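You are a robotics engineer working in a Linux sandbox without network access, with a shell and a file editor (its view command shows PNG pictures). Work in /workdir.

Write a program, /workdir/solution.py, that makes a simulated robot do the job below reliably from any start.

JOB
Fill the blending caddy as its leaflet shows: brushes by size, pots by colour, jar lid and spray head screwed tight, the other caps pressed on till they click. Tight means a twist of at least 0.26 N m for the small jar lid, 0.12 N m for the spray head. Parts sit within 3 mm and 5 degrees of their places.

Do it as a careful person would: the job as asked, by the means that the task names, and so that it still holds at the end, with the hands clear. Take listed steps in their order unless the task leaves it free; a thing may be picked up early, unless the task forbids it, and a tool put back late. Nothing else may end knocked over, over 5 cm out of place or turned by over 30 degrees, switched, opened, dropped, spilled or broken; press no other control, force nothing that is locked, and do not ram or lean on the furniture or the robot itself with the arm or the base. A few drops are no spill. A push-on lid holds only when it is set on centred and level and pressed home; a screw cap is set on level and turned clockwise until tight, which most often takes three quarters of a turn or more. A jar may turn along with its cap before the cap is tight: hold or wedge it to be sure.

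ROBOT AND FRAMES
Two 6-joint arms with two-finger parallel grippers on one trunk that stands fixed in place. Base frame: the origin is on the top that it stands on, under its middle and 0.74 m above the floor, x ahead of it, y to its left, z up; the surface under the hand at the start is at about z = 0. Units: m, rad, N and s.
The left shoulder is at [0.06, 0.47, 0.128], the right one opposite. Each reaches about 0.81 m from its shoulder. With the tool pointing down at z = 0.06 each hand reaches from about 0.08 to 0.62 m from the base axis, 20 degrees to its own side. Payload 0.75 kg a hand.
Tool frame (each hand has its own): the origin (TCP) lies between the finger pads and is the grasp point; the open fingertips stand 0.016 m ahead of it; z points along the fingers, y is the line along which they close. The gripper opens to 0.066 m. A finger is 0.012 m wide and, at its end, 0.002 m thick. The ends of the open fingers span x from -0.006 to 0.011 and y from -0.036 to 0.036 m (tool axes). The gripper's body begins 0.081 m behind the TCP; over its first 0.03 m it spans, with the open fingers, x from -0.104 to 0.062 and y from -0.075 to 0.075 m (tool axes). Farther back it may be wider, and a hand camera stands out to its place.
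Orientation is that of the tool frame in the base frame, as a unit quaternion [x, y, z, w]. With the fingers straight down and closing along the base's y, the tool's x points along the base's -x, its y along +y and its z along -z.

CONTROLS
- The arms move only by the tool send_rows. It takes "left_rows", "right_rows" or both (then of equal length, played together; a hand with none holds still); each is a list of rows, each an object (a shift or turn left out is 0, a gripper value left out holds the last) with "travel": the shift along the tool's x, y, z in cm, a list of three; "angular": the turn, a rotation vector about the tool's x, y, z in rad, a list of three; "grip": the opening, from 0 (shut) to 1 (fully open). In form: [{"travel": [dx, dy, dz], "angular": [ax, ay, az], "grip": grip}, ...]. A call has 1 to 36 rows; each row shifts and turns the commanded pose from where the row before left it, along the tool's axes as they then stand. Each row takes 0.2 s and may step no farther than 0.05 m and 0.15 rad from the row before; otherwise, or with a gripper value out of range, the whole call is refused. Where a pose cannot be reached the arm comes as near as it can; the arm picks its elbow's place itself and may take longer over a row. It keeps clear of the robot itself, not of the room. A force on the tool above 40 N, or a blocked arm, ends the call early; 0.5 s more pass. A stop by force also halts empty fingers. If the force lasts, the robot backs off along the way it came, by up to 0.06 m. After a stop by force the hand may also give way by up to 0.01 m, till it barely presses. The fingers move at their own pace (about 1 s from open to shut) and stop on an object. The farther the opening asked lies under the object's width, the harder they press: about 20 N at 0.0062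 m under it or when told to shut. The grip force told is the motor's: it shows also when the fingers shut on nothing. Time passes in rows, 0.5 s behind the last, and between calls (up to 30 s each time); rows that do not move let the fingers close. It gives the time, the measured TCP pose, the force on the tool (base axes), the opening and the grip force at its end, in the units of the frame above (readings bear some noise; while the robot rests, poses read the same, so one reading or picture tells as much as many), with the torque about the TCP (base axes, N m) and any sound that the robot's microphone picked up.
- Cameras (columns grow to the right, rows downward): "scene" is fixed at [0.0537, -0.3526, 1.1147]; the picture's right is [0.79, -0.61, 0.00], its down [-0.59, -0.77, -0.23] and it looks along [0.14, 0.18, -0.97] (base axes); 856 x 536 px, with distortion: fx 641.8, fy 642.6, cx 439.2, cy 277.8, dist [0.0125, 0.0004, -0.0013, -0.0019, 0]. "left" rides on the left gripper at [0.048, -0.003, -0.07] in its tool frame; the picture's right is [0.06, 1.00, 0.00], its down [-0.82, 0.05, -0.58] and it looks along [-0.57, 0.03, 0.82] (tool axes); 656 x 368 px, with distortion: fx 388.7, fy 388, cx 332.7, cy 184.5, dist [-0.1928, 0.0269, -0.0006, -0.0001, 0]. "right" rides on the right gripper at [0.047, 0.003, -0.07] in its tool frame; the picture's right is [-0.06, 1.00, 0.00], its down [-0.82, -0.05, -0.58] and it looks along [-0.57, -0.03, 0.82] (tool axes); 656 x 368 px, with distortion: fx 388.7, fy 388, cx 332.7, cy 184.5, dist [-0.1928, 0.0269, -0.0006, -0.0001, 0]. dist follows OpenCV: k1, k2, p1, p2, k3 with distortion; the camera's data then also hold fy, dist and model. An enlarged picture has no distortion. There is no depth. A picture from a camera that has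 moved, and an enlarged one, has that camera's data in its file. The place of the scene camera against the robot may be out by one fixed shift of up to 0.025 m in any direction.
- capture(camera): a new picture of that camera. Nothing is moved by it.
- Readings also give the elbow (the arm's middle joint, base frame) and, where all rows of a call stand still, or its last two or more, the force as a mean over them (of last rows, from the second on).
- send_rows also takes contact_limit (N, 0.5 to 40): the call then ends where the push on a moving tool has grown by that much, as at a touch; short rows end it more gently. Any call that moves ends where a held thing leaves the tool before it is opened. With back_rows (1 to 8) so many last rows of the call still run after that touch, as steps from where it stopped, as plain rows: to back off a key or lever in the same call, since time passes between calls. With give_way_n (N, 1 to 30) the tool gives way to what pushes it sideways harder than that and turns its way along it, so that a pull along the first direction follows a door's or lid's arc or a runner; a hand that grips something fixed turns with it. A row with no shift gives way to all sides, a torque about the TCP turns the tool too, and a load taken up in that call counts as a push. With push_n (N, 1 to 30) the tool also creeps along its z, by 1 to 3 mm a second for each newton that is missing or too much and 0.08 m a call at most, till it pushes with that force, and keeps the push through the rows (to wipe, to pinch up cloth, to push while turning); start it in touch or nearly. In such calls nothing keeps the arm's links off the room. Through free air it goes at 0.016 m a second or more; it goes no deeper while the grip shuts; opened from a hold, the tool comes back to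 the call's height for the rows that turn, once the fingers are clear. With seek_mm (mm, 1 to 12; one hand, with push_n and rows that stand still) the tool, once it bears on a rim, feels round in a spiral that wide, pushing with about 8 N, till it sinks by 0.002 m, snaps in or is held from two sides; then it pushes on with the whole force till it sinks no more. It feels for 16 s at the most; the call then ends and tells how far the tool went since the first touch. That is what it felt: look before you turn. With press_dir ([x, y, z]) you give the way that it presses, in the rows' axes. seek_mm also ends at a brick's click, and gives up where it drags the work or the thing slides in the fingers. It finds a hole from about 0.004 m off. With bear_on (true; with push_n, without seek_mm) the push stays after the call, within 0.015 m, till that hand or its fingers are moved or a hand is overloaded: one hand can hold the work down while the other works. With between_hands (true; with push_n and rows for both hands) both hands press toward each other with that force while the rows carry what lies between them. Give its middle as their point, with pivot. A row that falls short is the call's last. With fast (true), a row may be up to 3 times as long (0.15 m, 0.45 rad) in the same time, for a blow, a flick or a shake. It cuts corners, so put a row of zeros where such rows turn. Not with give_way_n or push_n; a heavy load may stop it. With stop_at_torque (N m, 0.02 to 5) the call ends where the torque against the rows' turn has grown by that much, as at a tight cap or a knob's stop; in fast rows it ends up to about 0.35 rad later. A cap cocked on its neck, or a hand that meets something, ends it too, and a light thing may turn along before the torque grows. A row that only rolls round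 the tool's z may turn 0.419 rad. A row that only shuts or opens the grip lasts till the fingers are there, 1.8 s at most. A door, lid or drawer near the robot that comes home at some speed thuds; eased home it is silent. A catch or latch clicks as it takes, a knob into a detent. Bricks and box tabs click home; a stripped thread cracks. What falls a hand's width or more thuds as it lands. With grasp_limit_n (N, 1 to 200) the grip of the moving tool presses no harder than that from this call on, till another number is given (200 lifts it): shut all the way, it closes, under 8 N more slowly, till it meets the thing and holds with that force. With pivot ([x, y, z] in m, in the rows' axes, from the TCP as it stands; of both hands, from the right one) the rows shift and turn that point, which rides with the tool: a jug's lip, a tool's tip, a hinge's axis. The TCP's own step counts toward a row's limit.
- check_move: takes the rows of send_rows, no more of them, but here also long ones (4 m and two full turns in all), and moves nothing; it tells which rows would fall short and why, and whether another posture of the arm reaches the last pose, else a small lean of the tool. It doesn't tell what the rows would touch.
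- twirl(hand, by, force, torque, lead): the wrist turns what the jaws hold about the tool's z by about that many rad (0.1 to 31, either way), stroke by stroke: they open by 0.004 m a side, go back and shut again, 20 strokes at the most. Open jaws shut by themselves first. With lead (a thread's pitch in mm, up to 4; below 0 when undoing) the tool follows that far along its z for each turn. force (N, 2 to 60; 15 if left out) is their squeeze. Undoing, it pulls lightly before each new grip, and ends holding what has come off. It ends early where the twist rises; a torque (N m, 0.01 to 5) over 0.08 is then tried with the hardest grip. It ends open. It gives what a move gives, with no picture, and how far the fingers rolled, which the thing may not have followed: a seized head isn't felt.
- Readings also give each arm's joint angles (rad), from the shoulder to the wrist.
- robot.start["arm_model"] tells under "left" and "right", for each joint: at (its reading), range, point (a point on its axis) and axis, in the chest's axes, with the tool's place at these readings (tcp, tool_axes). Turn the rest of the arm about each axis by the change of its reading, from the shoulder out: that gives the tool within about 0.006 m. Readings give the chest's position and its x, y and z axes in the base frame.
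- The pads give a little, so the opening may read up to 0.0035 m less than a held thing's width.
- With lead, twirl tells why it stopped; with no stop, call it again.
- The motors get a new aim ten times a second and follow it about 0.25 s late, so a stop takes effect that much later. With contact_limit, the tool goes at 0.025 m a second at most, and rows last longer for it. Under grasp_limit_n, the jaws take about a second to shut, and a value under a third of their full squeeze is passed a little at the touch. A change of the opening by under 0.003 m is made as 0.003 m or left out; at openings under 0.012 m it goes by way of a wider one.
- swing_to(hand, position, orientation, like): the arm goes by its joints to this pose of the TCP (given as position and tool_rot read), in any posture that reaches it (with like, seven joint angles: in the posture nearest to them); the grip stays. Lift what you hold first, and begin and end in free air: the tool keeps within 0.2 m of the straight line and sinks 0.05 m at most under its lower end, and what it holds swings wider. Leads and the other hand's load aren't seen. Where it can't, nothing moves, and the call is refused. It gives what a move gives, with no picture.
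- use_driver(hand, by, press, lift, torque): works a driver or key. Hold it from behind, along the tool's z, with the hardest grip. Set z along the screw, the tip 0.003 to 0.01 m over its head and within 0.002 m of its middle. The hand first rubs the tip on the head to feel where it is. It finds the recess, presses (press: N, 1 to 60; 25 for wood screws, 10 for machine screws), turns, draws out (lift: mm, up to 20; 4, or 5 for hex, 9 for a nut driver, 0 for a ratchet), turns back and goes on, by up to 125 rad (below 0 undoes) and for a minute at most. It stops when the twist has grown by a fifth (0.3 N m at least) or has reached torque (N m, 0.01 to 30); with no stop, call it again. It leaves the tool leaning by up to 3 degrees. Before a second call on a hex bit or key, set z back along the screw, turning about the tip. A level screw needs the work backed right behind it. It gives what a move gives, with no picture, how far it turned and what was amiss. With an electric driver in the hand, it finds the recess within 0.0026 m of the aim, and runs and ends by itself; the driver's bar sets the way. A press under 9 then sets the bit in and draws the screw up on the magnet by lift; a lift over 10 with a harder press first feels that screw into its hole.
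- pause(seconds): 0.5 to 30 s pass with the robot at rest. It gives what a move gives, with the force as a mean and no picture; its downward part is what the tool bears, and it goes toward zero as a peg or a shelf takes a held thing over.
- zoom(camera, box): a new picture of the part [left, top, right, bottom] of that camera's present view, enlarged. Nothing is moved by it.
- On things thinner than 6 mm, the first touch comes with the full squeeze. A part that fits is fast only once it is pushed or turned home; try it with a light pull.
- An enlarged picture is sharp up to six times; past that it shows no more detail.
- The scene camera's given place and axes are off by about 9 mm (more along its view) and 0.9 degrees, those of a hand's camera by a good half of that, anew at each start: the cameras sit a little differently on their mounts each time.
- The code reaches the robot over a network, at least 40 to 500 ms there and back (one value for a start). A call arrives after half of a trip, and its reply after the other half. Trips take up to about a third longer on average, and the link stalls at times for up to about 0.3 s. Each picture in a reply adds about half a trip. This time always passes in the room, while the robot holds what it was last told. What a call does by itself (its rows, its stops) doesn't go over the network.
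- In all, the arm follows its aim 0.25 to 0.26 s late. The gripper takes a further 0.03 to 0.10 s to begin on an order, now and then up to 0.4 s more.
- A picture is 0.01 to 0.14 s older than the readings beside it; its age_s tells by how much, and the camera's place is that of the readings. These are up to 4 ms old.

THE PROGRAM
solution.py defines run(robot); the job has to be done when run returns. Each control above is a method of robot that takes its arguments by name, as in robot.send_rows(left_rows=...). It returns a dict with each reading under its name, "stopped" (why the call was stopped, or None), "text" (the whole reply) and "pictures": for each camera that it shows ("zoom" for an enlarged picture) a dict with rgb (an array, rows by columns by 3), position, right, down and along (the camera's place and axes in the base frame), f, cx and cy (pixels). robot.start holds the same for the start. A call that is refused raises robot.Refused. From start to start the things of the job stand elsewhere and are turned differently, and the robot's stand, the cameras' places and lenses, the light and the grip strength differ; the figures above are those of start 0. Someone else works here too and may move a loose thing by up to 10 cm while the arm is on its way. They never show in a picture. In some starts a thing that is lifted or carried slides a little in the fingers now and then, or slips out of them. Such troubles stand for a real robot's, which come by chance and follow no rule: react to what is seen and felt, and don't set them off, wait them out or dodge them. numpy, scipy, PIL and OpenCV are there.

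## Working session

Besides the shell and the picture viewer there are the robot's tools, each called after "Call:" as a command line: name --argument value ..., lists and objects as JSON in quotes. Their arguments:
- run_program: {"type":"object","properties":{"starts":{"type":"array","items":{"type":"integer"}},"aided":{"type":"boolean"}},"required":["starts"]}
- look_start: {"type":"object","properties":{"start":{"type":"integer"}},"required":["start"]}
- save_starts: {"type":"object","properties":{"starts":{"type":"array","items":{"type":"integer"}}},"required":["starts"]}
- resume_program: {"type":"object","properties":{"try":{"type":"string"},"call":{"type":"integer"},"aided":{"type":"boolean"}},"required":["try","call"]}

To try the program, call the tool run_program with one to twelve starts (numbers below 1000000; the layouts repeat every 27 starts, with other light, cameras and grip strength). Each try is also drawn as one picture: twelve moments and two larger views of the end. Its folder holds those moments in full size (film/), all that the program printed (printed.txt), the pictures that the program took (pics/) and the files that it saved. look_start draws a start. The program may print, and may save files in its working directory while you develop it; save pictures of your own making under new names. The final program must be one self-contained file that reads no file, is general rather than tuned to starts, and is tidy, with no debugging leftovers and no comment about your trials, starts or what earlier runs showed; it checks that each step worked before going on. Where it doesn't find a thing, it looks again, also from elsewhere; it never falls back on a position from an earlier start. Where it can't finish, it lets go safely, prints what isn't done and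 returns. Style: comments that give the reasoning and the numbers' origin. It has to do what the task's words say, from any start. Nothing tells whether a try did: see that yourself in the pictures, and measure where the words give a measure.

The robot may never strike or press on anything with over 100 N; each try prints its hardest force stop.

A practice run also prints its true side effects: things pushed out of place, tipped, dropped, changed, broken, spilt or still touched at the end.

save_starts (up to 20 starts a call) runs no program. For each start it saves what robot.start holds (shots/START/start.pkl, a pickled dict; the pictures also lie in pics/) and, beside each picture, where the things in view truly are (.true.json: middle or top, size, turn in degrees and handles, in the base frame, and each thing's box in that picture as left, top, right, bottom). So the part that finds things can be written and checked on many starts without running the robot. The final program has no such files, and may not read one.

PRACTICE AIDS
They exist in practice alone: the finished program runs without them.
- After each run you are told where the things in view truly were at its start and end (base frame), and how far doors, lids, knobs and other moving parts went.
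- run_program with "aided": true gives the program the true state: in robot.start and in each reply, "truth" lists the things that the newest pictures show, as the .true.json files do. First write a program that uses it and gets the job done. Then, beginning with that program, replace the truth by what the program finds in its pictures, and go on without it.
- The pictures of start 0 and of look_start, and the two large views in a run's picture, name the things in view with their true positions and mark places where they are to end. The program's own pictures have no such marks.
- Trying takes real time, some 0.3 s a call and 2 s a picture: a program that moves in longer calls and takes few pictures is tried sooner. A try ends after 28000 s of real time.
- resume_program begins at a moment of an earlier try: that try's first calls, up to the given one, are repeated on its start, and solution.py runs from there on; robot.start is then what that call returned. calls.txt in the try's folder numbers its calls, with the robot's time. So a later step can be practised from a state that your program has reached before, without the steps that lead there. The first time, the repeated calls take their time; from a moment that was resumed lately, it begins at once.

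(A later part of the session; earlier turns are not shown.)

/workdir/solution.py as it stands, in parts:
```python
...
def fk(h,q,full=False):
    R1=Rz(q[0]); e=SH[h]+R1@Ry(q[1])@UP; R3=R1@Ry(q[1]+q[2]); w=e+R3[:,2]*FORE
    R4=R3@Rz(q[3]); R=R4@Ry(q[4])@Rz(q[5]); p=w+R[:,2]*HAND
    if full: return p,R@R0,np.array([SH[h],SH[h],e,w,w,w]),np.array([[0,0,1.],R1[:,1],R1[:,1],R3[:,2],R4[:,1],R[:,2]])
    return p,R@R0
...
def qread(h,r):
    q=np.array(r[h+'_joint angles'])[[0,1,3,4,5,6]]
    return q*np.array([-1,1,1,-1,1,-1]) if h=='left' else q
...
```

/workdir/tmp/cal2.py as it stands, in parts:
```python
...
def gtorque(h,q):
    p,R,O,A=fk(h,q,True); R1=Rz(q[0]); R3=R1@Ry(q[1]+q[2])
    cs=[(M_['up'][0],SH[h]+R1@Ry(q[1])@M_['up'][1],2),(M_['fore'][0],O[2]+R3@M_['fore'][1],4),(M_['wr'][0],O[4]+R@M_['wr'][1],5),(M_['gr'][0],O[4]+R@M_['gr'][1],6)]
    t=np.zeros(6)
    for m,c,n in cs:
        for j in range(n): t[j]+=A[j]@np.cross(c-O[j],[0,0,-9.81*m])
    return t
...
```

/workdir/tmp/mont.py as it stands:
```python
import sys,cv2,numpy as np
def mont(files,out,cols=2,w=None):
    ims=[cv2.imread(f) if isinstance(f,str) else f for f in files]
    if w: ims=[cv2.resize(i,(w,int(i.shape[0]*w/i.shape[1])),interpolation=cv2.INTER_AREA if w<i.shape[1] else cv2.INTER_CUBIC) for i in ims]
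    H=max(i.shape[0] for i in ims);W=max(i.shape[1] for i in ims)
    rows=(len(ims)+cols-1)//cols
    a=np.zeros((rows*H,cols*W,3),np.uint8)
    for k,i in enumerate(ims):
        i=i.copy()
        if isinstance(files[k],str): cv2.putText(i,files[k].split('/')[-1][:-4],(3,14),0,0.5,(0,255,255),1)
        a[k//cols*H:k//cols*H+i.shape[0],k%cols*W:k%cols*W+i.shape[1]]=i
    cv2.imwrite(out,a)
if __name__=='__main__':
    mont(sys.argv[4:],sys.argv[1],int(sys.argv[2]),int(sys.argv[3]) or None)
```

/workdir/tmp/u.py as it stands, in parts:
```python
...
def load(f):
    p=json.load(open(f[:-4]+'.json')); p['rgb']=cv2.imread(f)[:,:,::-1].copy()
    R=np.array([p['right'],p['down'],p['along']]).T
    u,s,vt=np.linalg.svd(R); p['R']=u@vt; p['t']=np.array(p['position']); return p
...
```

```bash
cd /workdir; cat tmp/kin.py; cat tmp/u.py; cat tmp/cal1.py; cat tmp/cal2.py; cat solution.py
```

```text
import numpy as np
from scipy.spatial.transform import Rotation as Ro
def Rz(a): c,s=np.cos(a),np.sin(a); return np.array([[c,-s,0],[s,c,0],[0,0,1.]])
def Ry(a): c,s=np.cos(a),np.sin(a); return np.array([[c,0,s],[0,1,0],[-s,0,c]])
def Rx(a): c,s=np.cos(a),np.sin(a); return np.array([[1,0,0],[0,c,-s],[0,s,c]])
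SH={'left':np.array([.06,.47,.128]),'right':np.array([.06,-.47,.128])}
UP=np.array([.05955,0,.3]); FORE=.3; HAND=.1997
R0=Ro.from_rotvec([0,-0.0008,-0.0008]).as_matrix()
LO=np.array([-3.054,-1.815,.035,-3.054,-1.832,-3.054]);HI=np.array([3.054,1.221,3.106,3.054,2.199,3.054])
def fk(h,q,full=False):
    R1=Rz(q[0]); e=SH[h]+R1@Ry(q[1])@UP; R3=R1@Ry(q[1]+q[2]); w=e+R3[:,2]*FORE
    R4=R3@Rz(q[3]); R=R4@Ry(q[4])@Rz(q[5]); p=w+R[:,2]*HAND
    if full: return p,R@R0,np.array([SH[h],SH[h],e,w,w,w]),np.array([[0,0,1.],R1[:,1],R1[:,1],R3[:,2],R4[:,1],R[:,2]])
    return p,R@R0
def ik(h,p,R,flip=False):
    R=R@R0.T
    w=p-R[:,2]*HAND-SH[h]; q1=np.arctan2(w[1],w[0]); r=np.hypot(w[0],w[1]); L=np.hypot(UP[0],UP[2]); b=np.arctan2(UP[0],UP[2])
    c=(r*r+w[2]**2-L*L-FORE**2)/(2*L*FORE)
    if abs(c)>1: return None
    a=np.arccos(c); q2=np.arctan2(r,w[2])-np.arctan2(FORE*np.sin(a),L+FORE*c)-b; q3=a+b
    M=(Rz(q1)@Ry(q2+q3)).T@R; s=-1 if flip else 1
    q=np.array([q1,q2,q3,np.arctan2(s*M[1,2],s*M[0,2]),s*np.arccos(np.clip(M[2,2],-1,1)),np.arctan2(s*M[2,1],-s*M[2,0])])
    return q if np.all(q>LO)and np.all(q<HI) else None
def qread(h,r):
    q=np.array(r[h+'_joint angles'])[[0,1,3,4,5,6]]
    return q*np.array([-1,1,1,-1,1,-1]) if h=='left' else q
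def q7(h,q):
    q=q*np.array([-1,1,1,-1,1,-1]) if h=='left' else q
    return [float(v) for v in (q[0],q[1],0,q[2],q[3],q[4],q[5])]
import json,cv2,numpy as np
from scipy.spatial.transform import Rotation as Ro
from scipy.optimize import least_squares
np.set_printoptions(precision=4,suppress=True,linewidth=200)
def load(f):
    p=json.load(open(f[:-4]+'.json')); p['rgb']=cv2.imread(f)[:,:,::-1].copy()
    R=np.array([p['right'],p['down'],p['along']]).T
    u,s,vt=np.linalg.svd(R); p['R']=u@vt; p['t']=np.array(p['position']); return p
def proj(p,X):
    d=(np.asarray(X)-p['t'])@p['R']; return np.stack([p['cx']+p['f']*d[...,0]/d[...,2],p['cy']+p['f']*d[...,1]/d[...,2]],-1)
def back(p,uv,z):
    uv=np.asarray(uv,float); d=np.stack([(uv[...,0]-p['cx'])/p['f'],(uv[...,1]-p['cy'])/p['f'],np.ones(uv.shape[:-1])],-1)@p['R'].T
    return p['t']+d*((z-p['t'][2])/d[...,2])[...,None]
import sys,pickle; sys.path.insert(0,'tmp')
from u import *; from kin import *; from mont import mont
from scipy.ndimage import map_coordinates
def dproj(p,d):
    x=d[...,0]/d[...,2];y=d[...,1]/d[...,2]
    if 'dist' in p:
        k1,k2,p1,p2,_=p['dist']; r2=np.minimum(x*x+y*y,2.2); g=1+k1*r2+k2*r2*r2
        x,y=x*g+2*p1*x*y+p2*(r2+2*x*x),y*g+p1*(r2+2*y*y)+2*p2*x*y
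    return np.stack([p['cx']+p['f']*x,p['cy']+p.get('fy',p['f'])*y],-1)
G0=np.array([-99.1,-33.05,33.05,99.1,-64.45,19.66, -90.2,-0.28,89.9,3.7,18.66,24.66,24.66, -95.3,-57.35,-15.35,33.65,89.65,75.7,5.34, 24, 145,-96.55,97.7, 10.3,11.9],float)
def model(g):
    g=g/1000;H=g[20];P=[];N=[]
    def circ(u,v,r,n,z):
        a=np.arange(n)*2*np.pi/n; c=np.c_[np.cos(a),np.sin(a),0*a]; P.append(np.array([u,v,z])+r*c);N.append(c)
    for i in range(4): circ(g[i],g[4],g[5],28,H)
    for i in range(3): circ(g[6+i],g[9],g[10+i],32,H)
    for i in range(5): circ(g[13+i],g[18],g[19],12,H)
    n0=sum(map(len,P))
    for i in range(4): circ(g[i],g[4],g[25],16,g[24])
    for s in np.linspace(-.95,.95,24):
        P.append([[s*g[21],g[22],H],[s*g[21],g[23],H]]);N.append([[0,-1,0],[0,1,0]])
    for s in np.linspace(-.95,.7,16):
        P.append([[-g[21],s*.096,H],[g[21],s*.096,H]]);N.append([[-1,0,0],[1,0,0]])
    P=np.vstack(P);N=np.vstack(N); pol=np.zeros(len(P));pol[:n0]=1
    return P,N,pol
def pose(R,t,x): return R@Ro.from_rotvec(x[:3]).as_matrix(), t+R@x[3:6]
def pn(p,R,t,P,N):
    uv=dproj(p,(P-t)@R); T=np.cross([0,0,1.],N); d=dproj(p,(P+1e-4*T-t)@R)-uv; d/=np.linalg.norm(d,axis=1)[:,None]
    n=np.c_[-d[:,1],d[:,0]]; n*=np.sign(np.sum(n*(dproj(p,(P+1e-4*N-t)@R)-uv),1))[:,None]; return uv,n
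def fit(p,R,t,g):
    P,N,pol=model(g)
    im=np.log(p['rgb'].astype(np.float32)+8); lum=im.mean(2)
    raw=p['rgb'].astype(np.float32).mean(2); 
    fm=np.zeros(lum.shape,np.uint8)
    cv2.fillPoly(fm,[np.array([(0,140),(200,70),(225,80),(228,140),(165,368),(0,368)]),np.array([(656,130),(480,62),(450,70),(448,130),(550,368),(656,368)])],1)
    b=cv2.GaussianBlur(lum,(0,0),2.5); gx=cv2.Sobel(b,cv2.CV_32F,1,0)/8;gy=cv2.Sobel(b,cv2.CV_32F,0,1)/8; gx[fm>0]=0;gy[fm>0]=0
    best=(-1,0)
    for rz in (-.05,0,.05):
      for a in np.arange(-.14,.141,.01):
        for c in np.arange(-.14,.141,.01):
            R2=R@Ro.from_rotvec([a,c,rz]).as_matrix(); 
            if a==-.14 and c==-.14: _,n=pn(p,R@Rz(rz),t,P[pol>0],N[pol>0])
            uv=dproj(p,(P[pol>0]-t)@R2); i=np.rint(uv).astype(int); ok=(i[:,0]>=0)&(i[:,0]<656)&(i[:,1]>=0)&(i[:,1]<368); i=i[ok]
            s=np.clip(gx[i[:,1],i[:,0]]*n[ok,0]+gy[i[:,1],i[:,0]]*n[ok,1],-.03,.03).sum()
            if s>best[0]: best=(s,R2)
    R=best[1]; im=cv2.GaussianBlur(im,(0,0),0.7)
    for rad in (10,7,5,3,2,2):
        uv,n=pn(p,R,t,P,N); s=np.arange(-rad-1,rad+1.01,.5); Q=uv[:,None]+s[None,:,None]*n[:,None]
        ok=(uv[:,0]>4)&(uv[:,0]<651)&(uv[:,1]>4)&(uv[:,1]<363); i=np.clip(np.rint(uv).astype(int),0,[655,367]); ok&=fm[i[:,1],i[:,0]]==0
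        pr=cv2.remap(np.exp(im),Q[...,0].astype(np.float32),Q[...,1].astype(np.float32),cv2.INTER_LINEAR)
        d=(pr[:,2:]-pr[:,:-2])/pr.mean((1,2))[:,None,None]; sc=np.where(pol[:,None]>0,d.mean(2),np.sqrt((d*d).mean(2)))
        k=sc[:,1:-1].argmax(1)+1; r=np.arange(len(k)); a,b0,c=sc[r,k-1],sc[r,k],sc[r,k+1]; ok&=(b0>0.025)&(b0>=a)&(b0>=c)
        if rad>3: ok&=pol>0
        off=s[k+1]+.5*np.clip(.5*(a-c)/(a-2*b0+c-1e-9),-1,1); tg=uv+off[:,None]*n
        if ok.sum()<30: return None
        f=lambda x: np.sum((dproj(p,(P[ok]-pose(R,t,x)[1])@pose(R,t,x)[0])-tg[ok])*n[ok],1)
        so=least_squares(f,np.zeros(6),loss='cauchy',f_scale=max(.35,rad/6),x_scale=.01); R,t=pose(R,t,so.x)
    e=so.fun; return dict(R=R,t=t,ok=ok,tg=tg,n=n,inl=(abs(e)<.6).mean(),cnt=int((abs(e)<.6).sum()),rms=np.median(abs(e)),cov=np.linalg.inv(so.jac.T@so.jac)*.3**2)
def prep(p):
    R=np.array([p['right'],p['down'],p['along']]).T; u,s,vt=np.linalg.svd(R); return u@vt,np.array(p['position'])
if __name__=='__main__':
  for s in (2,25):
    tr,log=pickle.load(open(f'runs/008_start{s}/cal.pkl','rb')); Rc=Rz(np.radians(tr['yaw'])); tc=np.array(tr['centre'])*[1,1,0]
    out=[]
    for i,l in enumerate(log):
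        p=l['pic'];R,t=prep(p); r=fit(p,Rc.T@R,Rc.T@(t-tc),G0); l['fit']=r
        if r and i%8==0: print(i,r['cnt'],'%.2f %.2f'%(r['inl'],r['rms']),(Rc@r['t']+tc-t)*1000,np.degrees(Ro.from_matrix(Rc@r['R']@R.T).as_rotvec()))
    good=[l for l in log if l['fit'] and l['fit']['inl']>.65 and l['fit']['cnt']>100]; print(len(good))
    # joint geometry refinement (outline half length fixed)
    from scipy.sparse import lil_matrix
    fr=[i for i in range(len(G0)) if i not in (20,0,3,9)]
    def F(x):
        g=G0.copy(); g[fr]+=x[:len(fr)]*1000; P,_,_=model(g); o=[]
        for k,l in enumerate(good):
            r=l['fit'];R,t=pose(r['R'],r['t'],x[len(fr)+6*k:][:6]); o.append(np.sum((dproj(l['pic'],(P[r['ok']]-t)@R)-r['tg'][r['ok']])*r['n'][r['ok']],1))
        return np.concatenate(o)
    n=len(fr)+6*len(good); m=sum(l['fit']['ok'].sum() for l in good); S=lil_matrix((m,n),dtype=int); S[:,:len(fr)]=1; a=0
    for k,l in enumerate(good): b=a+l['fit']['ok'].sum(); S[a:b,len(fr)+6*k:len(fr)+6*k+6]=1; a=b
    so=least_squares(F,np.zeros(n),jac_sparsity=S,loss='cauchy',f_scale=.35,x_scale='jac',max_nfev=25)
    g=G0.copy(); g[fr]+=so.x[:len(fr)]*1000; print(g.round(2).tolist(),np.median(abs(so.fun)))
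    pickle.dump((tr,log),open(f'tmp/cal{s}.pkl','wb'))
import sys,pickle; sys.path.insert(0,'tmp')
from u import *; from kin import *; from cal1 import prep
M_={'up':(0.79,np.array([.02,0,.2])),'fore':(0.74,np.array([0,0,.16])),'wr':(.115,np.array([0,0,.04])),'gr':(.6,np.array([-.012,0,.11]))}
def gtorque(h,q):
    p,R,O,A=fk(h,q,True); R1=Rz(q[0]); R3=R1@Ry(q[1]+q[2])
    cs=[(M_['up'][0],SH[h]+R1@Ry(q[1])@M_['up'][1],2),(M_['fore'][0],O[2]+R3@M_['fore'][1],4),(M_['wr'][0],O[4]+R@M_['wr'][1],5),(M_['gr'][0],O[4]+R@M_['gr'][1],6)]
    t=np.zeros(6)
    for m,c,n in cs:
        for j in range(n): t[j]+=A[j]@np.cross(c-O[j],[0,0,-9.81*m])
    return t
def data(s,h):
    tr,log=pickle.load(open(f'tmp/cal{s}.pkl','rb')); Rc=Rz(np.radians(tr['yaw'])); tc=np.array(tr['centre'])*[1,1,0]; D=[]
    for i,l in enumerate(log):
        f=l['fit']
        if l['h']!=h or not f or f['inl']<.7 or f['cnt']<100: continue
        r=l['r']; q=qread(h,r); q2=ik(h,np.array(r[h+'_position']),Ro.from_quat(r[h+'_tool_rot']).as_matrix(),q[4]<0)
        if q2 is not None and abs(q2-q).max()<.01: q[:3]=q2[:3]
        if np.linalg.norm(np.array(r[h+'_position'])-l['cmd'][0])>.026 or (h=='right' and q[1]<-.35): continue
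        R,t=prep(l['pic']); D.append(dict(i=i,q=q,R=R,t=t,Rt=Rc@f['R'],tt=Rc@f['t']+tc,W=np.linalg.cholesky(np.linalg.inv(f['cov']+np.diag([3e-4]*3+[1e-4]*3)**2)).T,tau=gtorque(h,q),dq=q-qread(h,log[i-1]['r']),F=r[h+'_ft_force'],cmd=l['cmd']))
    return D
def resid(h,D,x,feat,white=True):
    o=[]
    for d in D:
        dq=feat(d,x[12:]); p0,R0_=fk(h,d['q']); p1,R1=fk(h,d['q']+dq); dR=R1@R0_.T
        R=dR@d['R']; t=p1+dR@(d['t']-p0); t=t+R@x[3:6]; R=R@Ro.from_rotvec(x[:3]).as_matrix()
        B=Ro.from_rotvec(x[6:9]).as_matrix(); R=B@R; t=SH[h]+B@(t-SH[h])+x[9:12]
        e=np.r_[Ro.from_matrix(d['Rt'].T@R).as_rotvec(),d['Rt'].T@(t-d['tt'])]
        o.append(d['W']@e if white else np.r_[np.degrees(d['Rt']@e[:3]),d['Rt']@e[3:]*1000])
    return np.array(o)
models={'off':(6,lambda d,y:y[:6]),
 'off+tau':(12,lambda d,y:y[:6]+y[6:12]*d['tau']),
 'off+tau+sgn':(18,lambda d,y:y[:6]+y[6:12]*d['tau']+y[12:18]*np.tanh(d['tau']/.03)),
 'off+tau+dir':(18,lambda d,y:y[:6]+y[6:12]*d['tau']+y[12:18]*np.sign(d['dq'])),
 'off+tau+gain':(18,lambda d,y:y[:6]+y[6:12]*d['tau']+y[12:18]*d['q']),
 'all':(30,lambda d,y:y[:6]+y[6:12]*d['tau']+y[12:18]*np.tanh(d['tau']/.03)+y[18:24]*np.sign(d['dq'])+y[24:30]*d['q']),
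}
if __name__=='__main__':
  for s in (2,25):
    for h in ('right','left'):
        D=data(s,h); print('==',s,h,len(D))
        for name,(n,feat) in models.items():
            pr=np.r_[[.02]*3,[.01]*3,[.002]*3,[.002]*3,[.05]*n]
            so=least_squares(lambda x:np.r_[resid(h,D,x,feat).ravel(),x/pr],np.zeros(12+n),x_scale=.01,loss='soft_l1',f_scale=2,max_nfev=12)
            e=resid(h,D,so.x,feat,False); print(name,'chi',np.median(abs(resid(h,D,so.x,feat))).round(2),(1.48*np.median(abs(e),0)).round(2))
            if name in('off+tau','all'): print('   cam',np.degrees(so.x[:3]).round(2),(so.x[3:6]*1e3).round(1),'base',np.degrees(so.x[6:9]).round(2),(so.x[9:12]*1e3).round(1),'\n  ',np.degrees(so.x[12:]).reshape(-1,6).round(2).tolist())
import numpy as np
from scipy.spatial.transform import Rotation as Ro
def Rz(a): c,s=np.cos(a),np.sin(a); return np.array([[c,-s,0],[s,c,0],[0,0,1.]])
def Ry(a): c,s=np.cos(a),np.sin(a); return np.array([[c,0,s],[0,1,0],[-s,0,c]])
def Rx(a): c,s=np.cos(a),np.sin(a); return np.array([[1,0,0],[0,c,-s],[0,s,c]])
SH={'left':np.array([.06,.47,.128]),'right':np.array([.06,-.47,.128])}
UP=np.array([.05955,0,.3]); FORE=.3; HAND=.1997
R0=Ro.from_rotvec([0,-0.0008,-0.0008]).as_matrix()
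LO=np.array([-3.054,-1.815,.035,-3.054,-1.832,-3.054]);HI=np.array([3.054,1.221,3.106,3.054,2.199,3.054])
def fk(h,q,full=False):
    R1=Rz(q[0]); e=SH[h]+R1@Ry(q[1])@UP; R3=R1@Ry(q[1]+q[2]); w=e+R3[:,2]*FORE
    R4=R3@Rz(q[3]); R=R4@Ry(q[4])@Rz(q[5]); p=w+R[:,2]*HAND
    if full: return p,R@R0,np.array([SH[h],SH[h],e,w,w,w]),np.array([[0,0,1.],R1[:,1],R1[:,1],R3[:,2],R4[:,1],R[:,2]])
    return p,R@R0
def ik(h,p,R,flip=False):
    R=R@R0.T
    w=p-R[:,2]*HAND-SH[h]; q1=np.arctan2(w[1],w[0]); r=np.hypot(w[0],w[1]); L=np.hypot(UP[0],UP[2]); b=np.arctan2(UP[0],UP[2])
    c=(r*r+w[2]**2-L*L-FORE**2)/(2*L*FORE)
    if abs(c)>1: return None
    a=np.arccos(c); q2=np.arctan2(r,w[2])-np.arctan2(FORE*np.sin(a),L+FORE*c)-b; q3=a+b
    M=(Rz(q1)@Ry(q2+q3)).T@R; s=-1 if flip else 1
    q=np.array([q1,q2,q3,np.arctan2(s*M[1,2],s*M[0,2]),s*np.arccos(np.clip(M[2,2],-1,1)),np.arctan2(s*M[2,1],-s*M[2,0])])
    return q if np.all(q>LO)and np.all(q<HI) else None
def qread(h,r):
    q=np.array(r[h+'_joint angles'])[[0,1,3,4,5,6]]
    return q*np.array([-1,1,1,-1,1,-1]) if h=='left' else q
def q7(h,q):
    q=q*np.array([-1,1,1,-1,1,-1]) if h=='left' else q
    return [float(v) for v in (q[0],q[1],0,q[2],q[3],q[4],q[5])]
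import pickle
def run(robot):
    rng=np.random.default_rng(1); log=[]; h='right'
    robot.swing_to(hand='left',position=[0.25,0.6,0.25],orientation=[0,1,0,0])
    q=ik(h,np.array([.3,-.25,.25]),Ry(np.pi)); C=list(fk(h,q))
    robot.swing_to(hand=h,position=C[0].tolist(),orientation=Ro.from_matrix(C[1]).as_quat().tolist())
    def go(q0,q1,n,hold=1):
        rows=[]
        for s in list(np.arange(1,n+1)/n)+[1]*hold:
            p,R=fk(h,q0+(q1-q0)*s); rows.append({'travel':(C[1].T@(p-C[0])*100).tolist(),'angular':Ro.from_matrix(C[1].T@R).as_rotvec().tolist()}); C[:]=p,R
        return robot.send_rows(right_rows=rows)
    k=0
    while k<25:
        R=Ro.from_rotvec(np.r_[rng.normal(size=2)*0.45,0]).as_matrix()@Rz(rng.uniform(-1.5,1.5))@Ry(np.pi)
        p=np.array([rng.uniform(.15,.42),rng.uniform(-.35,.15),rng.uniform(.14,.22)]); q1=ik(h,p,R)
        if q1 is None or q1[1]<-.2 or q1[2]<.5 or q1[4]<.5 or abs(q1[3])>1.3 or abs(q1[5])>2.7 or q1[4]>2.05 or R[2,2]>-.7 or q1[0]>1.3: continue
        k+=1; s=rng.choice([-1,1],6)*.025
        go(q,q1-s,min(35,int(abs(q1-s-q).sum()/.12)+3))
        for a,b,sg in ((q1-s,q1,1),(q1,q1+s,1),(q1+s,q1,-1)):
            r=go(a,b,4); r2=robot.pause(seconds=2) if b is q1 else None
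            log.append((b,np.sign(s)*sg,r,r2))
        q=q1
    pickle.dump(log,open('fr.pkl','wb'))
```

```bash
cd /workdir; ls runs/005_start4/* runs/007_start7/* runs/007_start6/* | head -120; cat shots/0/pics/000_scene.true.json | head -c 5000
```

```text
runs/005_start4/calls.txt
runs/005_start4/film.png
runs/005_start4/printed.txt
runs/005_start4/solution.py
runs/007_start6/calls.txt
runs/007_start6/film.png
runs/007_start6/printed.txt
runs/007_start6/solution.py
runs/007_start7/calls.txt
runs/007_start7/film.png
runs/007_start7/printed.txt
runs/007_start7/solution.py

runs/005_start4/film:
00_0s.png
01_0s.png
02_0s.png
03_5s.png
04_5s.png
05_5s.png
06_5s.png
07_5s.png
08_5s.png
09_9s.png
10_9s.png
11_9s.png

runs/005_start4/pics:
000_left.json
000_left.png
000_right.json
000_right.png
000_scene.json
000_scene.png
003_zoom.json
003_zoom.png
005_zoom.json
005_zoom.png
006_zoom.json
006_zoom.png
007_zoom.json
007_zoom.png
008_zoom.json
008_zoom.png
009_zoom.json
009_zoom.png
010_zoom.json
010_zoom.png
011_zoom.json
011_zoom.png
012_zoom.json
012_zoom.png
013_zoom.json
013_zoom.png
014_zoom.json
014_zoom.png
015_zoom.json
015_zoom.png
016_zoom.json
016_zoom.png
017_zoom.json
017_zoom.png

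runs/007_start6/film:
00_0s.png
01_0s.png
02_0s.png
03_0s.png
04_0s.png
05_0s.png
06_4s.png
07_4s.png
08_4s.png
09_4s.png
10_4s.png
11_4s.png

runs/007_start6/pics:
000_left.json
000_left.png
000_right.json
000_right.png
000_scene.json
000_scene.png
003_zoom.json
003_zoom.png
004_zoom.json
004_zoom.png
005_zoom.json
005_zoom.png
006_zoom.json
006_zoom.png
007_zoom.json
007_zoom.png

runs/007_start7/film:
00_0s.png
01_0s.png
02_0s.png
03_5s.png
04_5s.png
05_5s.png
06_5s.png
07_5s.png
08_5s.png
09_7s.png
10_7s.png
11_7s.png

runs/007_start7/pics:
000_left.json
000_left.png
000_right.json
000_right.png
000_scene.json
000_scene.png
003_zoom.json
003_zoom.png
004_zoom.json
004_zoom.png
{"time_s": 0.0, "things": [{"name": "blending caddy", "centre": [0.295, -0.17, 0.045], "size": [0.29, 0.194, 0.089], "yaw": -90.0, "tilt": 0, "foot_top_z": [0.0, 0.089], "box": [390, 171, 546, 361]}, {"name": "white paint pot", "centre": [0.265, 0.032, 0.022], "size": [0.038, 0.038, 0.044], "yaw": -83.0, "tilt": 0, "foot_top_z": [0.0, 0.044], "box": [390, 175, 412, 203]}, {"name": "teal paint pot", "centre": [0.208, 0.104, 0.022], "size": [0.038, 0.038, 0.044], "yaw": -146.0, "tilt": 0, "foot_top_z": [0.0, 0.044], "box": [342, 162, 365, 190]}, {"name": "blue paint pot", "centre": [0.17, 0.043, 0.022], "size": [0.038, 0.038, 0.044], "yaw": -89.0, "tilt": 0, "foot_top_z": [0.0, 0.044], "box": [343, 199, 367, 227]}, {"name": "purple paint pot", "centre": [0.282, 0.102, 0.022], "size": [0.038, 0.038, 0.044], "yaw": -91.0, "tilt": 0, "foot_top_z": [0.0, 0.044], "box": [375, 141, 397, 170]}, {"name": "small mist bottle", "centre": [0.459, 0.052, 0.037], "size": [0.036, 0.036, 0.074], "yaw": -173.0, "tilt": 0, "foot_top_z": [0.0, 0.074], "box": [467, 105, 487, 137]}, {"name": "small retarder jar", "centre":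 [0.407, 0.203, 0.031], "size": [0.048, 0.048, 0.062], "yaw": -96.0, "tilt": 0, "foot_top_z": [0.0, 0.062], "box": [399, 59, 418, 69]}, {"name": "rinse cup", "centre": [0.477, -0.259, 0.033], "size": [0.056, 0.056, 0.066], "yaw": -83.0, "tilt": 0, "foot_top_z": [0.0, 0.066], "box": [581, 221, 605, 237]}, {"name": "brush bridge", "centre": [0.345, -0.355, 0.005], "size": [0.284, 0.034, 0.01], "yaw": 0.0, "tilt": 0, "foot_top_z": [0.0, 0.01], "box": [498, 275, 632, 386]}, {"name": "white blending brush", "centre": [0.343, -0.514, 0.018], "size": [0.013, 0.01, 0.207], "yaw": 88.0, "tilt": 91, "foot_top_z": [0.012, 0.025], "box": [577, 365, 673, 439]}, {"name": "green blending brush", "centre": [0.348, -0.411, 0.019], "size": [0.019, 0.012, 0.21], "yaw": 88.0, "tilt": 91, "foot_top_z": [0.011, 0.027], "box": [578, 315, 638, 364]}, {"name": "blue blending brush", "centre": [0.341, -0.621, 0.02], "size": [0.026, 0.014, 0.213], "yaw": 88.0, "tilt": 92, "foot_top_z": [0.01, 0.03], "box": [616, 411, 719, 493]}, {"name": "red blending brush", "centre": [0.351, -0.465, 0.021], "size": [0.04, 0.015, 0.219], "yaw": 88.0, "tilt": 92, "foot_top_z": [0.009, 0.032], "box": [561, 331, 666, 414]}, {"name": "black blending brush", "centre": [0.349, -0.569, 0.021], "size": [0.052, 0.017, 0.224], "yaw": 88.0, "tilt": 92, "foot_top_z": [0.009, 0.034], "box": [597, 376, 709, 466]}, {"name": "white pot lid", "centre": [0.309, 0.18, 0.006], "size": [0.043, 0.043, 0.012], "yaw": -82.0, "tilt": 0, "foot_top_z": [0.0, 0.012], "box": [363, 112, 384, 133]}, {"name": "teal pot lid", "centre": [0.357, 0.02, 0.006], "size": [0.043, 0.043, 0.012], "yaw": -90.0, "tilt": 0, "foot_top_z": [0.0, 0.012], "box": [435, 166, 456, 181]}]}
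```

View /workdir/start0/pics/000_scene.png

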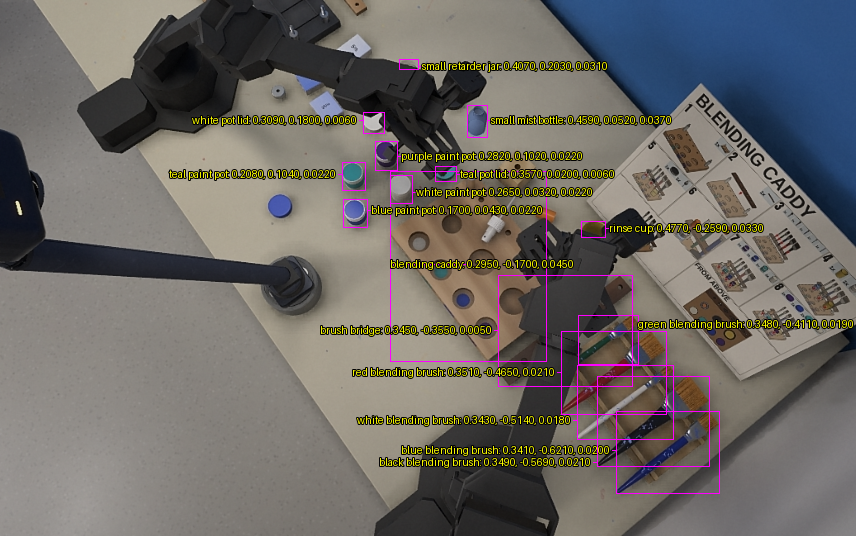

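```bash
cd /workdir; ls runs/007_start7/pics/*zoom.png | wc -l; python3 tmp/mont.py tmp/a.png 3 650 runs/007_start7/pics/*zoom.png; python3 tmp/mont.py tmp/b.png 3 650 runs/005_start4/pics/*zoom.png
```

```text
9
```

View /workdir/tmp/a.png

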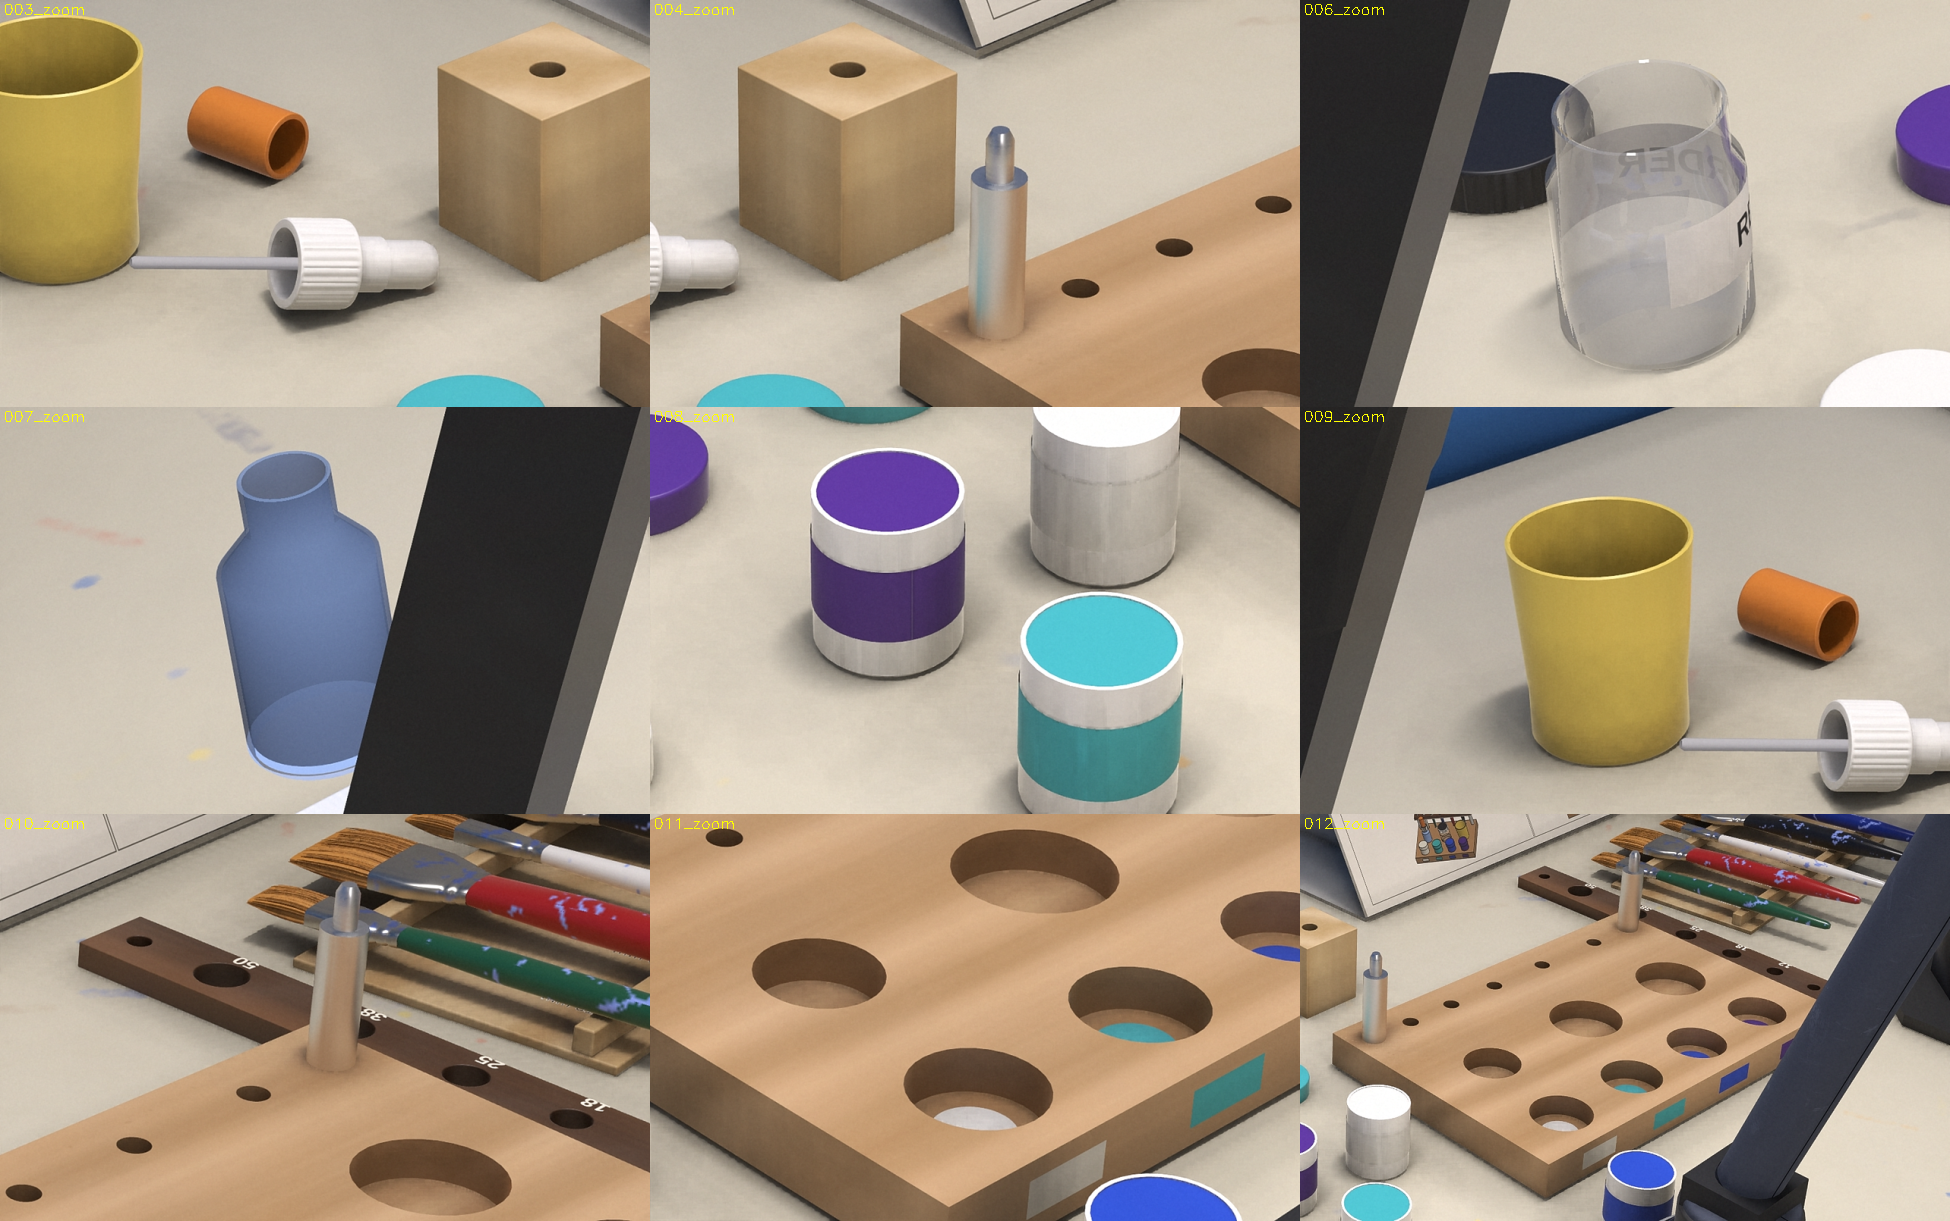

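View /workdir/tmp/b.png

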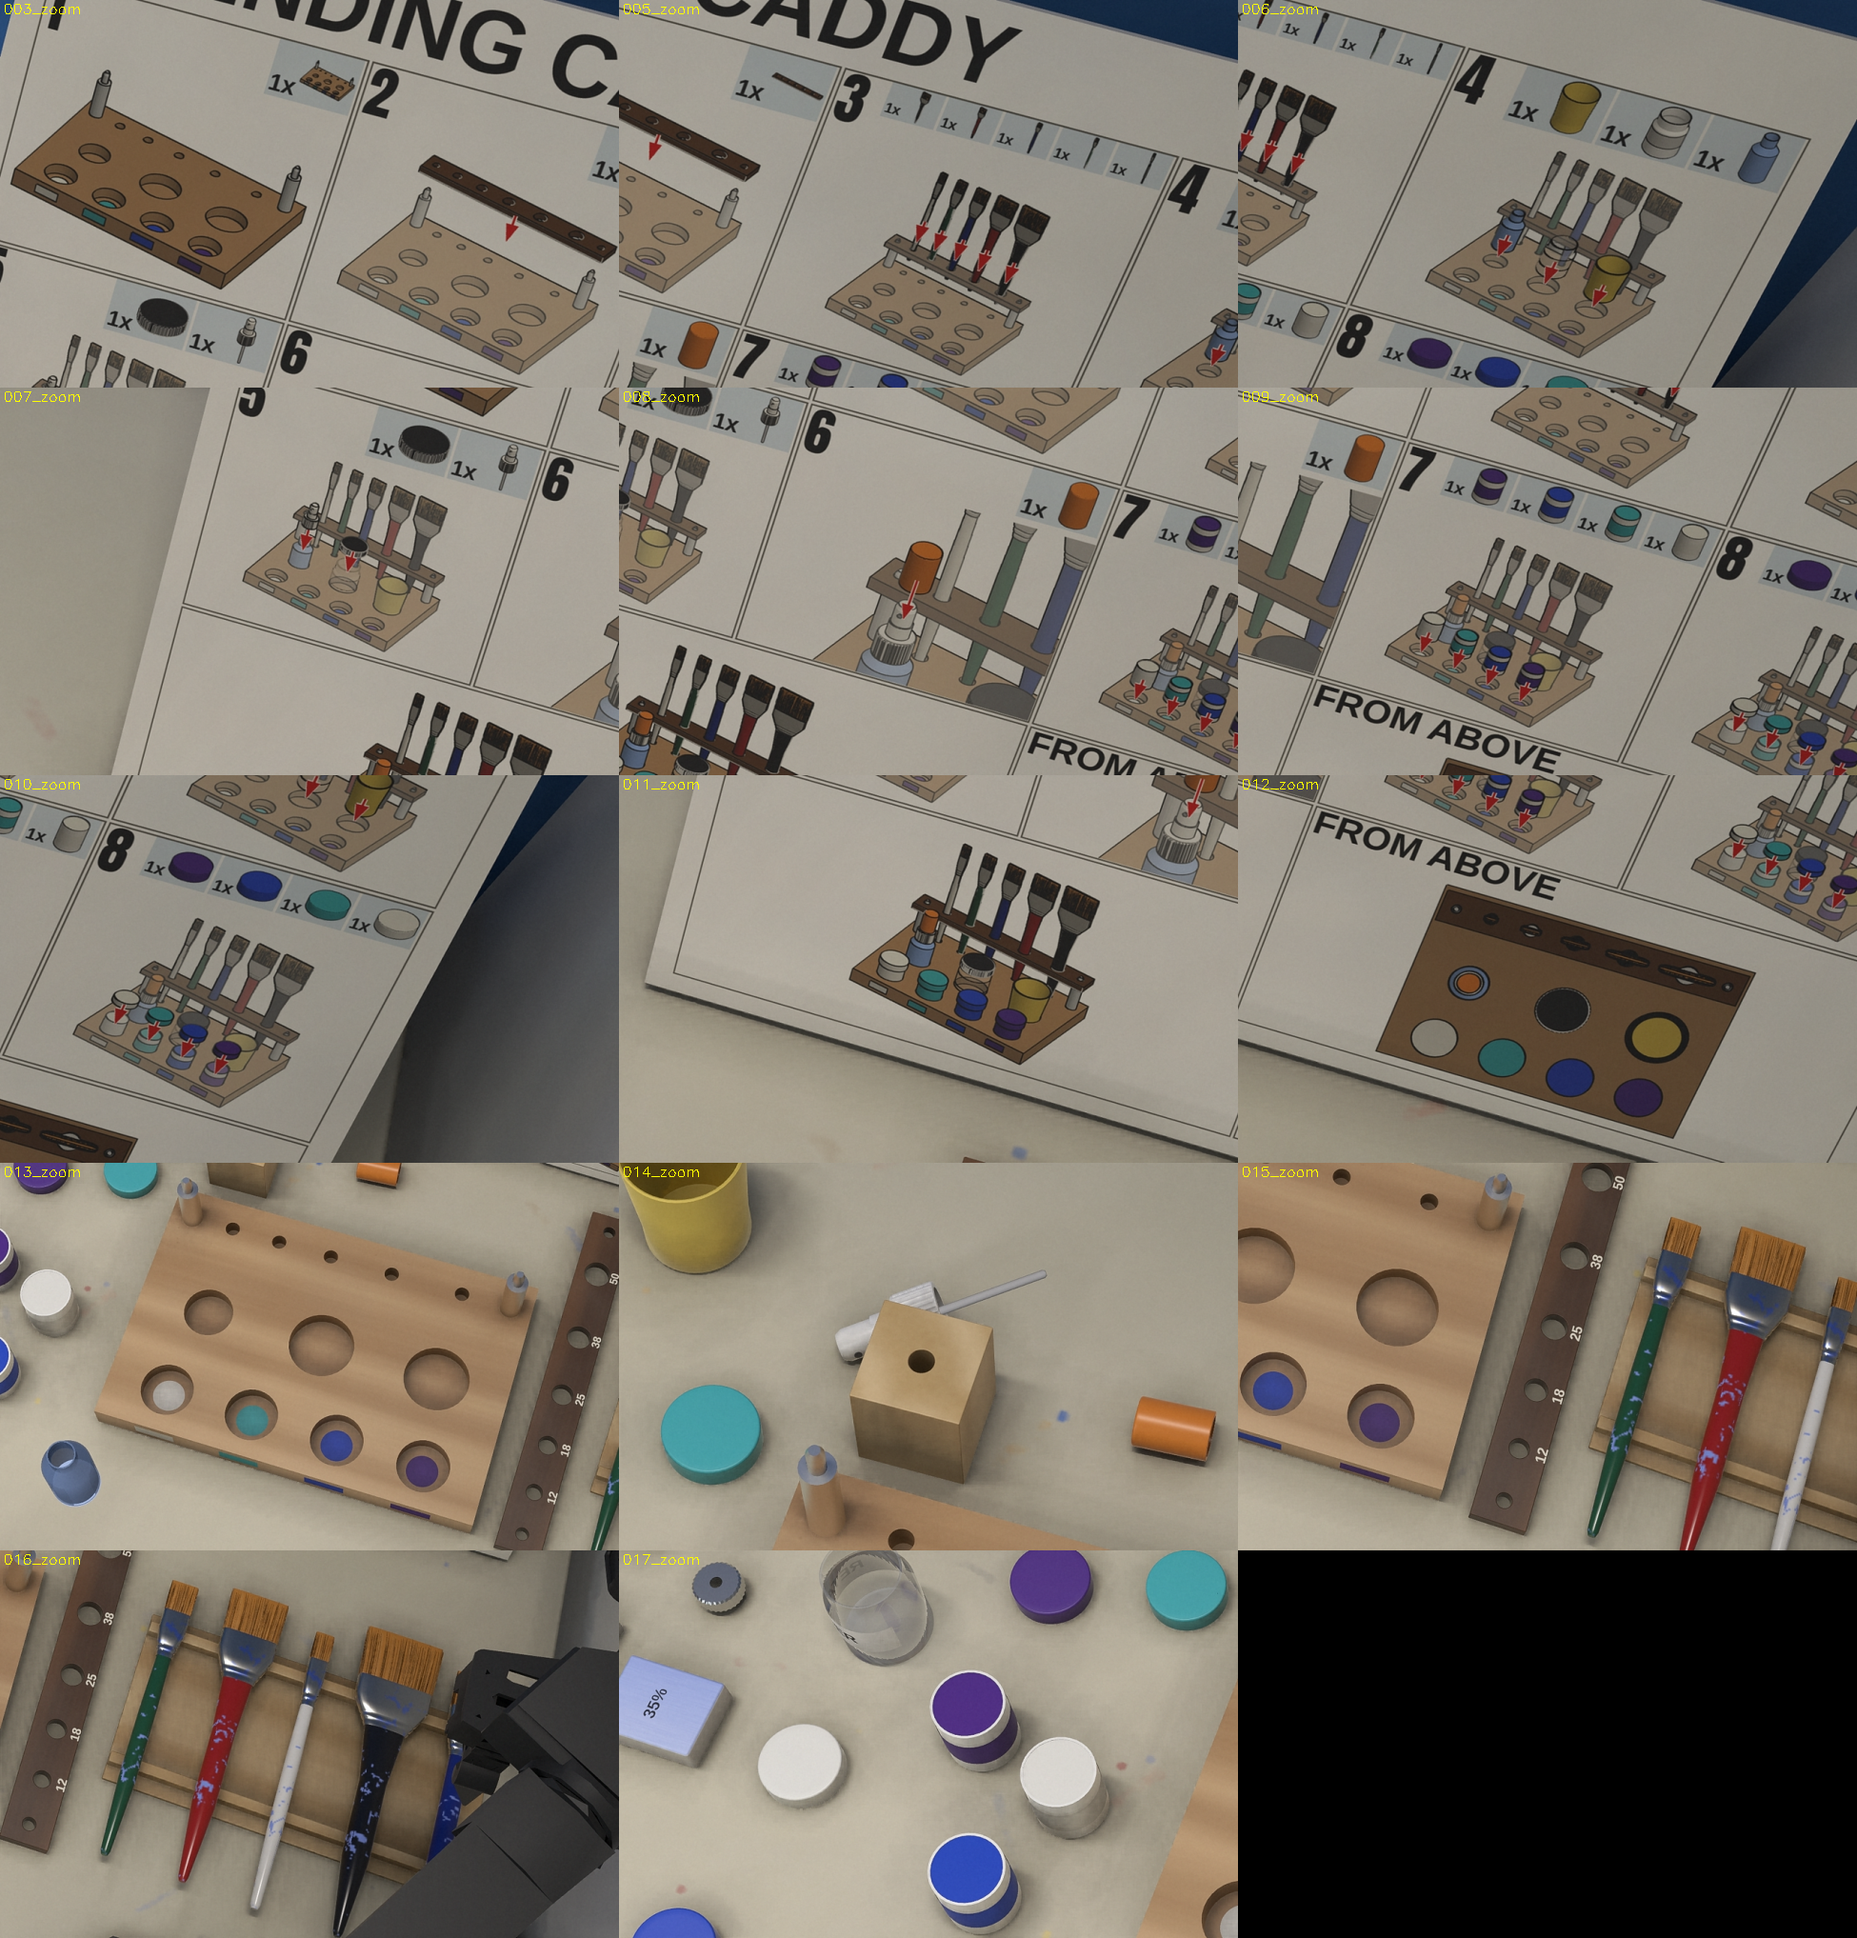

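```bash
cd /workdir
cat > tmp/k.py <<'E'
import sys,pickle; sys.path.insert(0,'tmp')
from u import *; from kin import *; from cal2 import gtorque
for s in (3,8):
    log=pickle.load(open(f'runs/010_start{s}/fr.pkl','rb')); X=[];Y=[];G=[];S=[]
    for b,sg,r,r2 in log:
        r=r2 or r; h='right'; q=qread(h,r); p=np.array(r[h+'_position']); e=np.array(r[h+'_elbow']); R=Ro.from_quat(r[h+'_tool_rot']).as_matrix()
        def f(x):
            P,RR,O,A=fk(h,x,True); return np.r_[(P-p)/1e-4,(O[2]-e)/1e-4,(x-q)/1.7e-3,Ro.from_matrix(RR@R.T).as_rotvec()/2e-3]
        so=least_squares(f,q); q=so.x
        P,RR,O,A=fk(h,q,True); J=np.r_[np.cross(A,P-O).T,A.T]; W=np.r_[r[h+'_ft_force'],r[h+'_moment']]
        X.append(q-b);Y.append(J.T@W);G.append(gtorque(h,q));S.append(sg)
    X,Y,G,S=map(np.array,(X,Y,G,S)); print(s,'fit res',so.fun.round(2))
    for j in range(6):
        A=np.c_[Y[:,j],G[:,j],np.ones(len(X))]; c=np.linalg.lstsq(A,X[:,j],rcond=None)[0]; print(j+1,'lag mrad = %.2f*JW + %.2f*g + %.2f'%tuple(c*1e3),'res %.2f'%(1e3*np.std(A@c-X[:,j])),'fric Nm',np.mean(Y[:,j]*S[:,j]).round(3),np.std(Y[:,j]*S[:,j]).round(3),'g',G[:,j].min().round(2),G[:,j].max().round(2))
print(r['text'])
E
python3 tmp/k.py
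```

```text
3 fit res [-0.27  0.37 -0.34  2.2  -1.59  1.8   1.15  0.44 -0.5  -0.18  0.27  1.08  0.21 -0.19  1.46]
1 lag mrad = 4.34*JW + 0.00*g + 0.26 res 3.80 fric Nm -0.319 0.44 g 0.0 0.0
2 lag mrad = 3.85*JW + 2.61*g + -1.56 res 9.56 fric Nm -0.377 0.939 g 3.23 8.43
3 lag mrad = 2.80*JW + -2.33*g + 19.04 res 5.49 fric Nm -1.69 1.098 g 2.7 3.51
4 lag mrad = 2.12*JW + 12.09*g + 0.75 res 3.31 fric Nm -0.057 0.236 g -0.41 0.24
5 lag mrad = -0.10*JW + 12.04*g + -0.33 res 4.08 fric Nm 0.132 1.396 g -0.29 0.31
6 lag mrad = 37.50*JW + -6.76*g + -0.33 res 3.42 fric Nm -0.111 0.052 g -0.03 0.04
8 fit res [-0.31  0.35 -0.2   2.62 -1.01  3.07  1.11 -0.3  -0.33 -0.51 -0.06  0.85  0.07 -0.08  1.25]
1 lag mrad = 4.19*JW + 0.00*g + 0.09 res 4.41 fric Nm -0.289 0.475 g 0.0 0.0
2 lag mrad = 3.40*JW + 2.40*g + -0.50 res 9.58 fric Nm -0.367 0.999 g 3.22 8.42
3 lag mrad = 2.79*JW + 4.72*g + -3.95 res 4.50 fric Nm -1.856 1.104 g 2.7 3.51
4 lag mrad = -2.16*JW + 11.84*g + 1.07 res 3.34 fric Nm -0.014 0.22 g -0.41 0.24
5 lag mrad = -0.09*JW + 8.11*g + -0.04 res 3.52 fric Nm 0.198 1.471 g -0.29 0.31
6 lag mrad = 38.64*JW + -0.65*g + 0.33 res 3.27 fric Nm -0.117 0.039 g -0.03 0.04
time: 400.7
left_position: [0.2491, 0.5997, 0.2463]
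left_tool_rot: [0.001, 1.0, -0.004, -0.005]
left_ft_force: [-0.6, -0.7, 0.0]
left_mean force: [-0.03, 0.08, -0.03]
left_moment: [0.0, -0.03, 0.03]
left_gripper_width: 0.0659
left_finger_force: 0.1
left_joint angles: [-0.602, -0.419, 0.0, 1.923, 0.0, 1.649, -0.606]
left_elbow: [0.004, 0.4321, 0.4261]
right_position: [0.1743, -0.1556, 0.1415]
right_tool_rot: [0.412, 0.843, -0.076, -0.338]
right_ft_force: [-0.5, 0.0, -4.7]
right_mean force: [-0.75, -0.04, -4.51]
right_moment: [0.12, 0.07, 0.05]
right_gripper_width: 0.0659
right_finger_force: 0.0
right_joint angles: [0.867, 0.136, 0.0, 1.862, 0.62, 1.525, 1.623]
right_elbow: [0.124, -0.3939, 0.4169]
chest position: [-0.0001, -0.0, 0.1279]
chest axes: [[1.0, 0.0, 0.0], [0.0, 1.0, 0.0], [0.0, 0.0, 1.0]]
```

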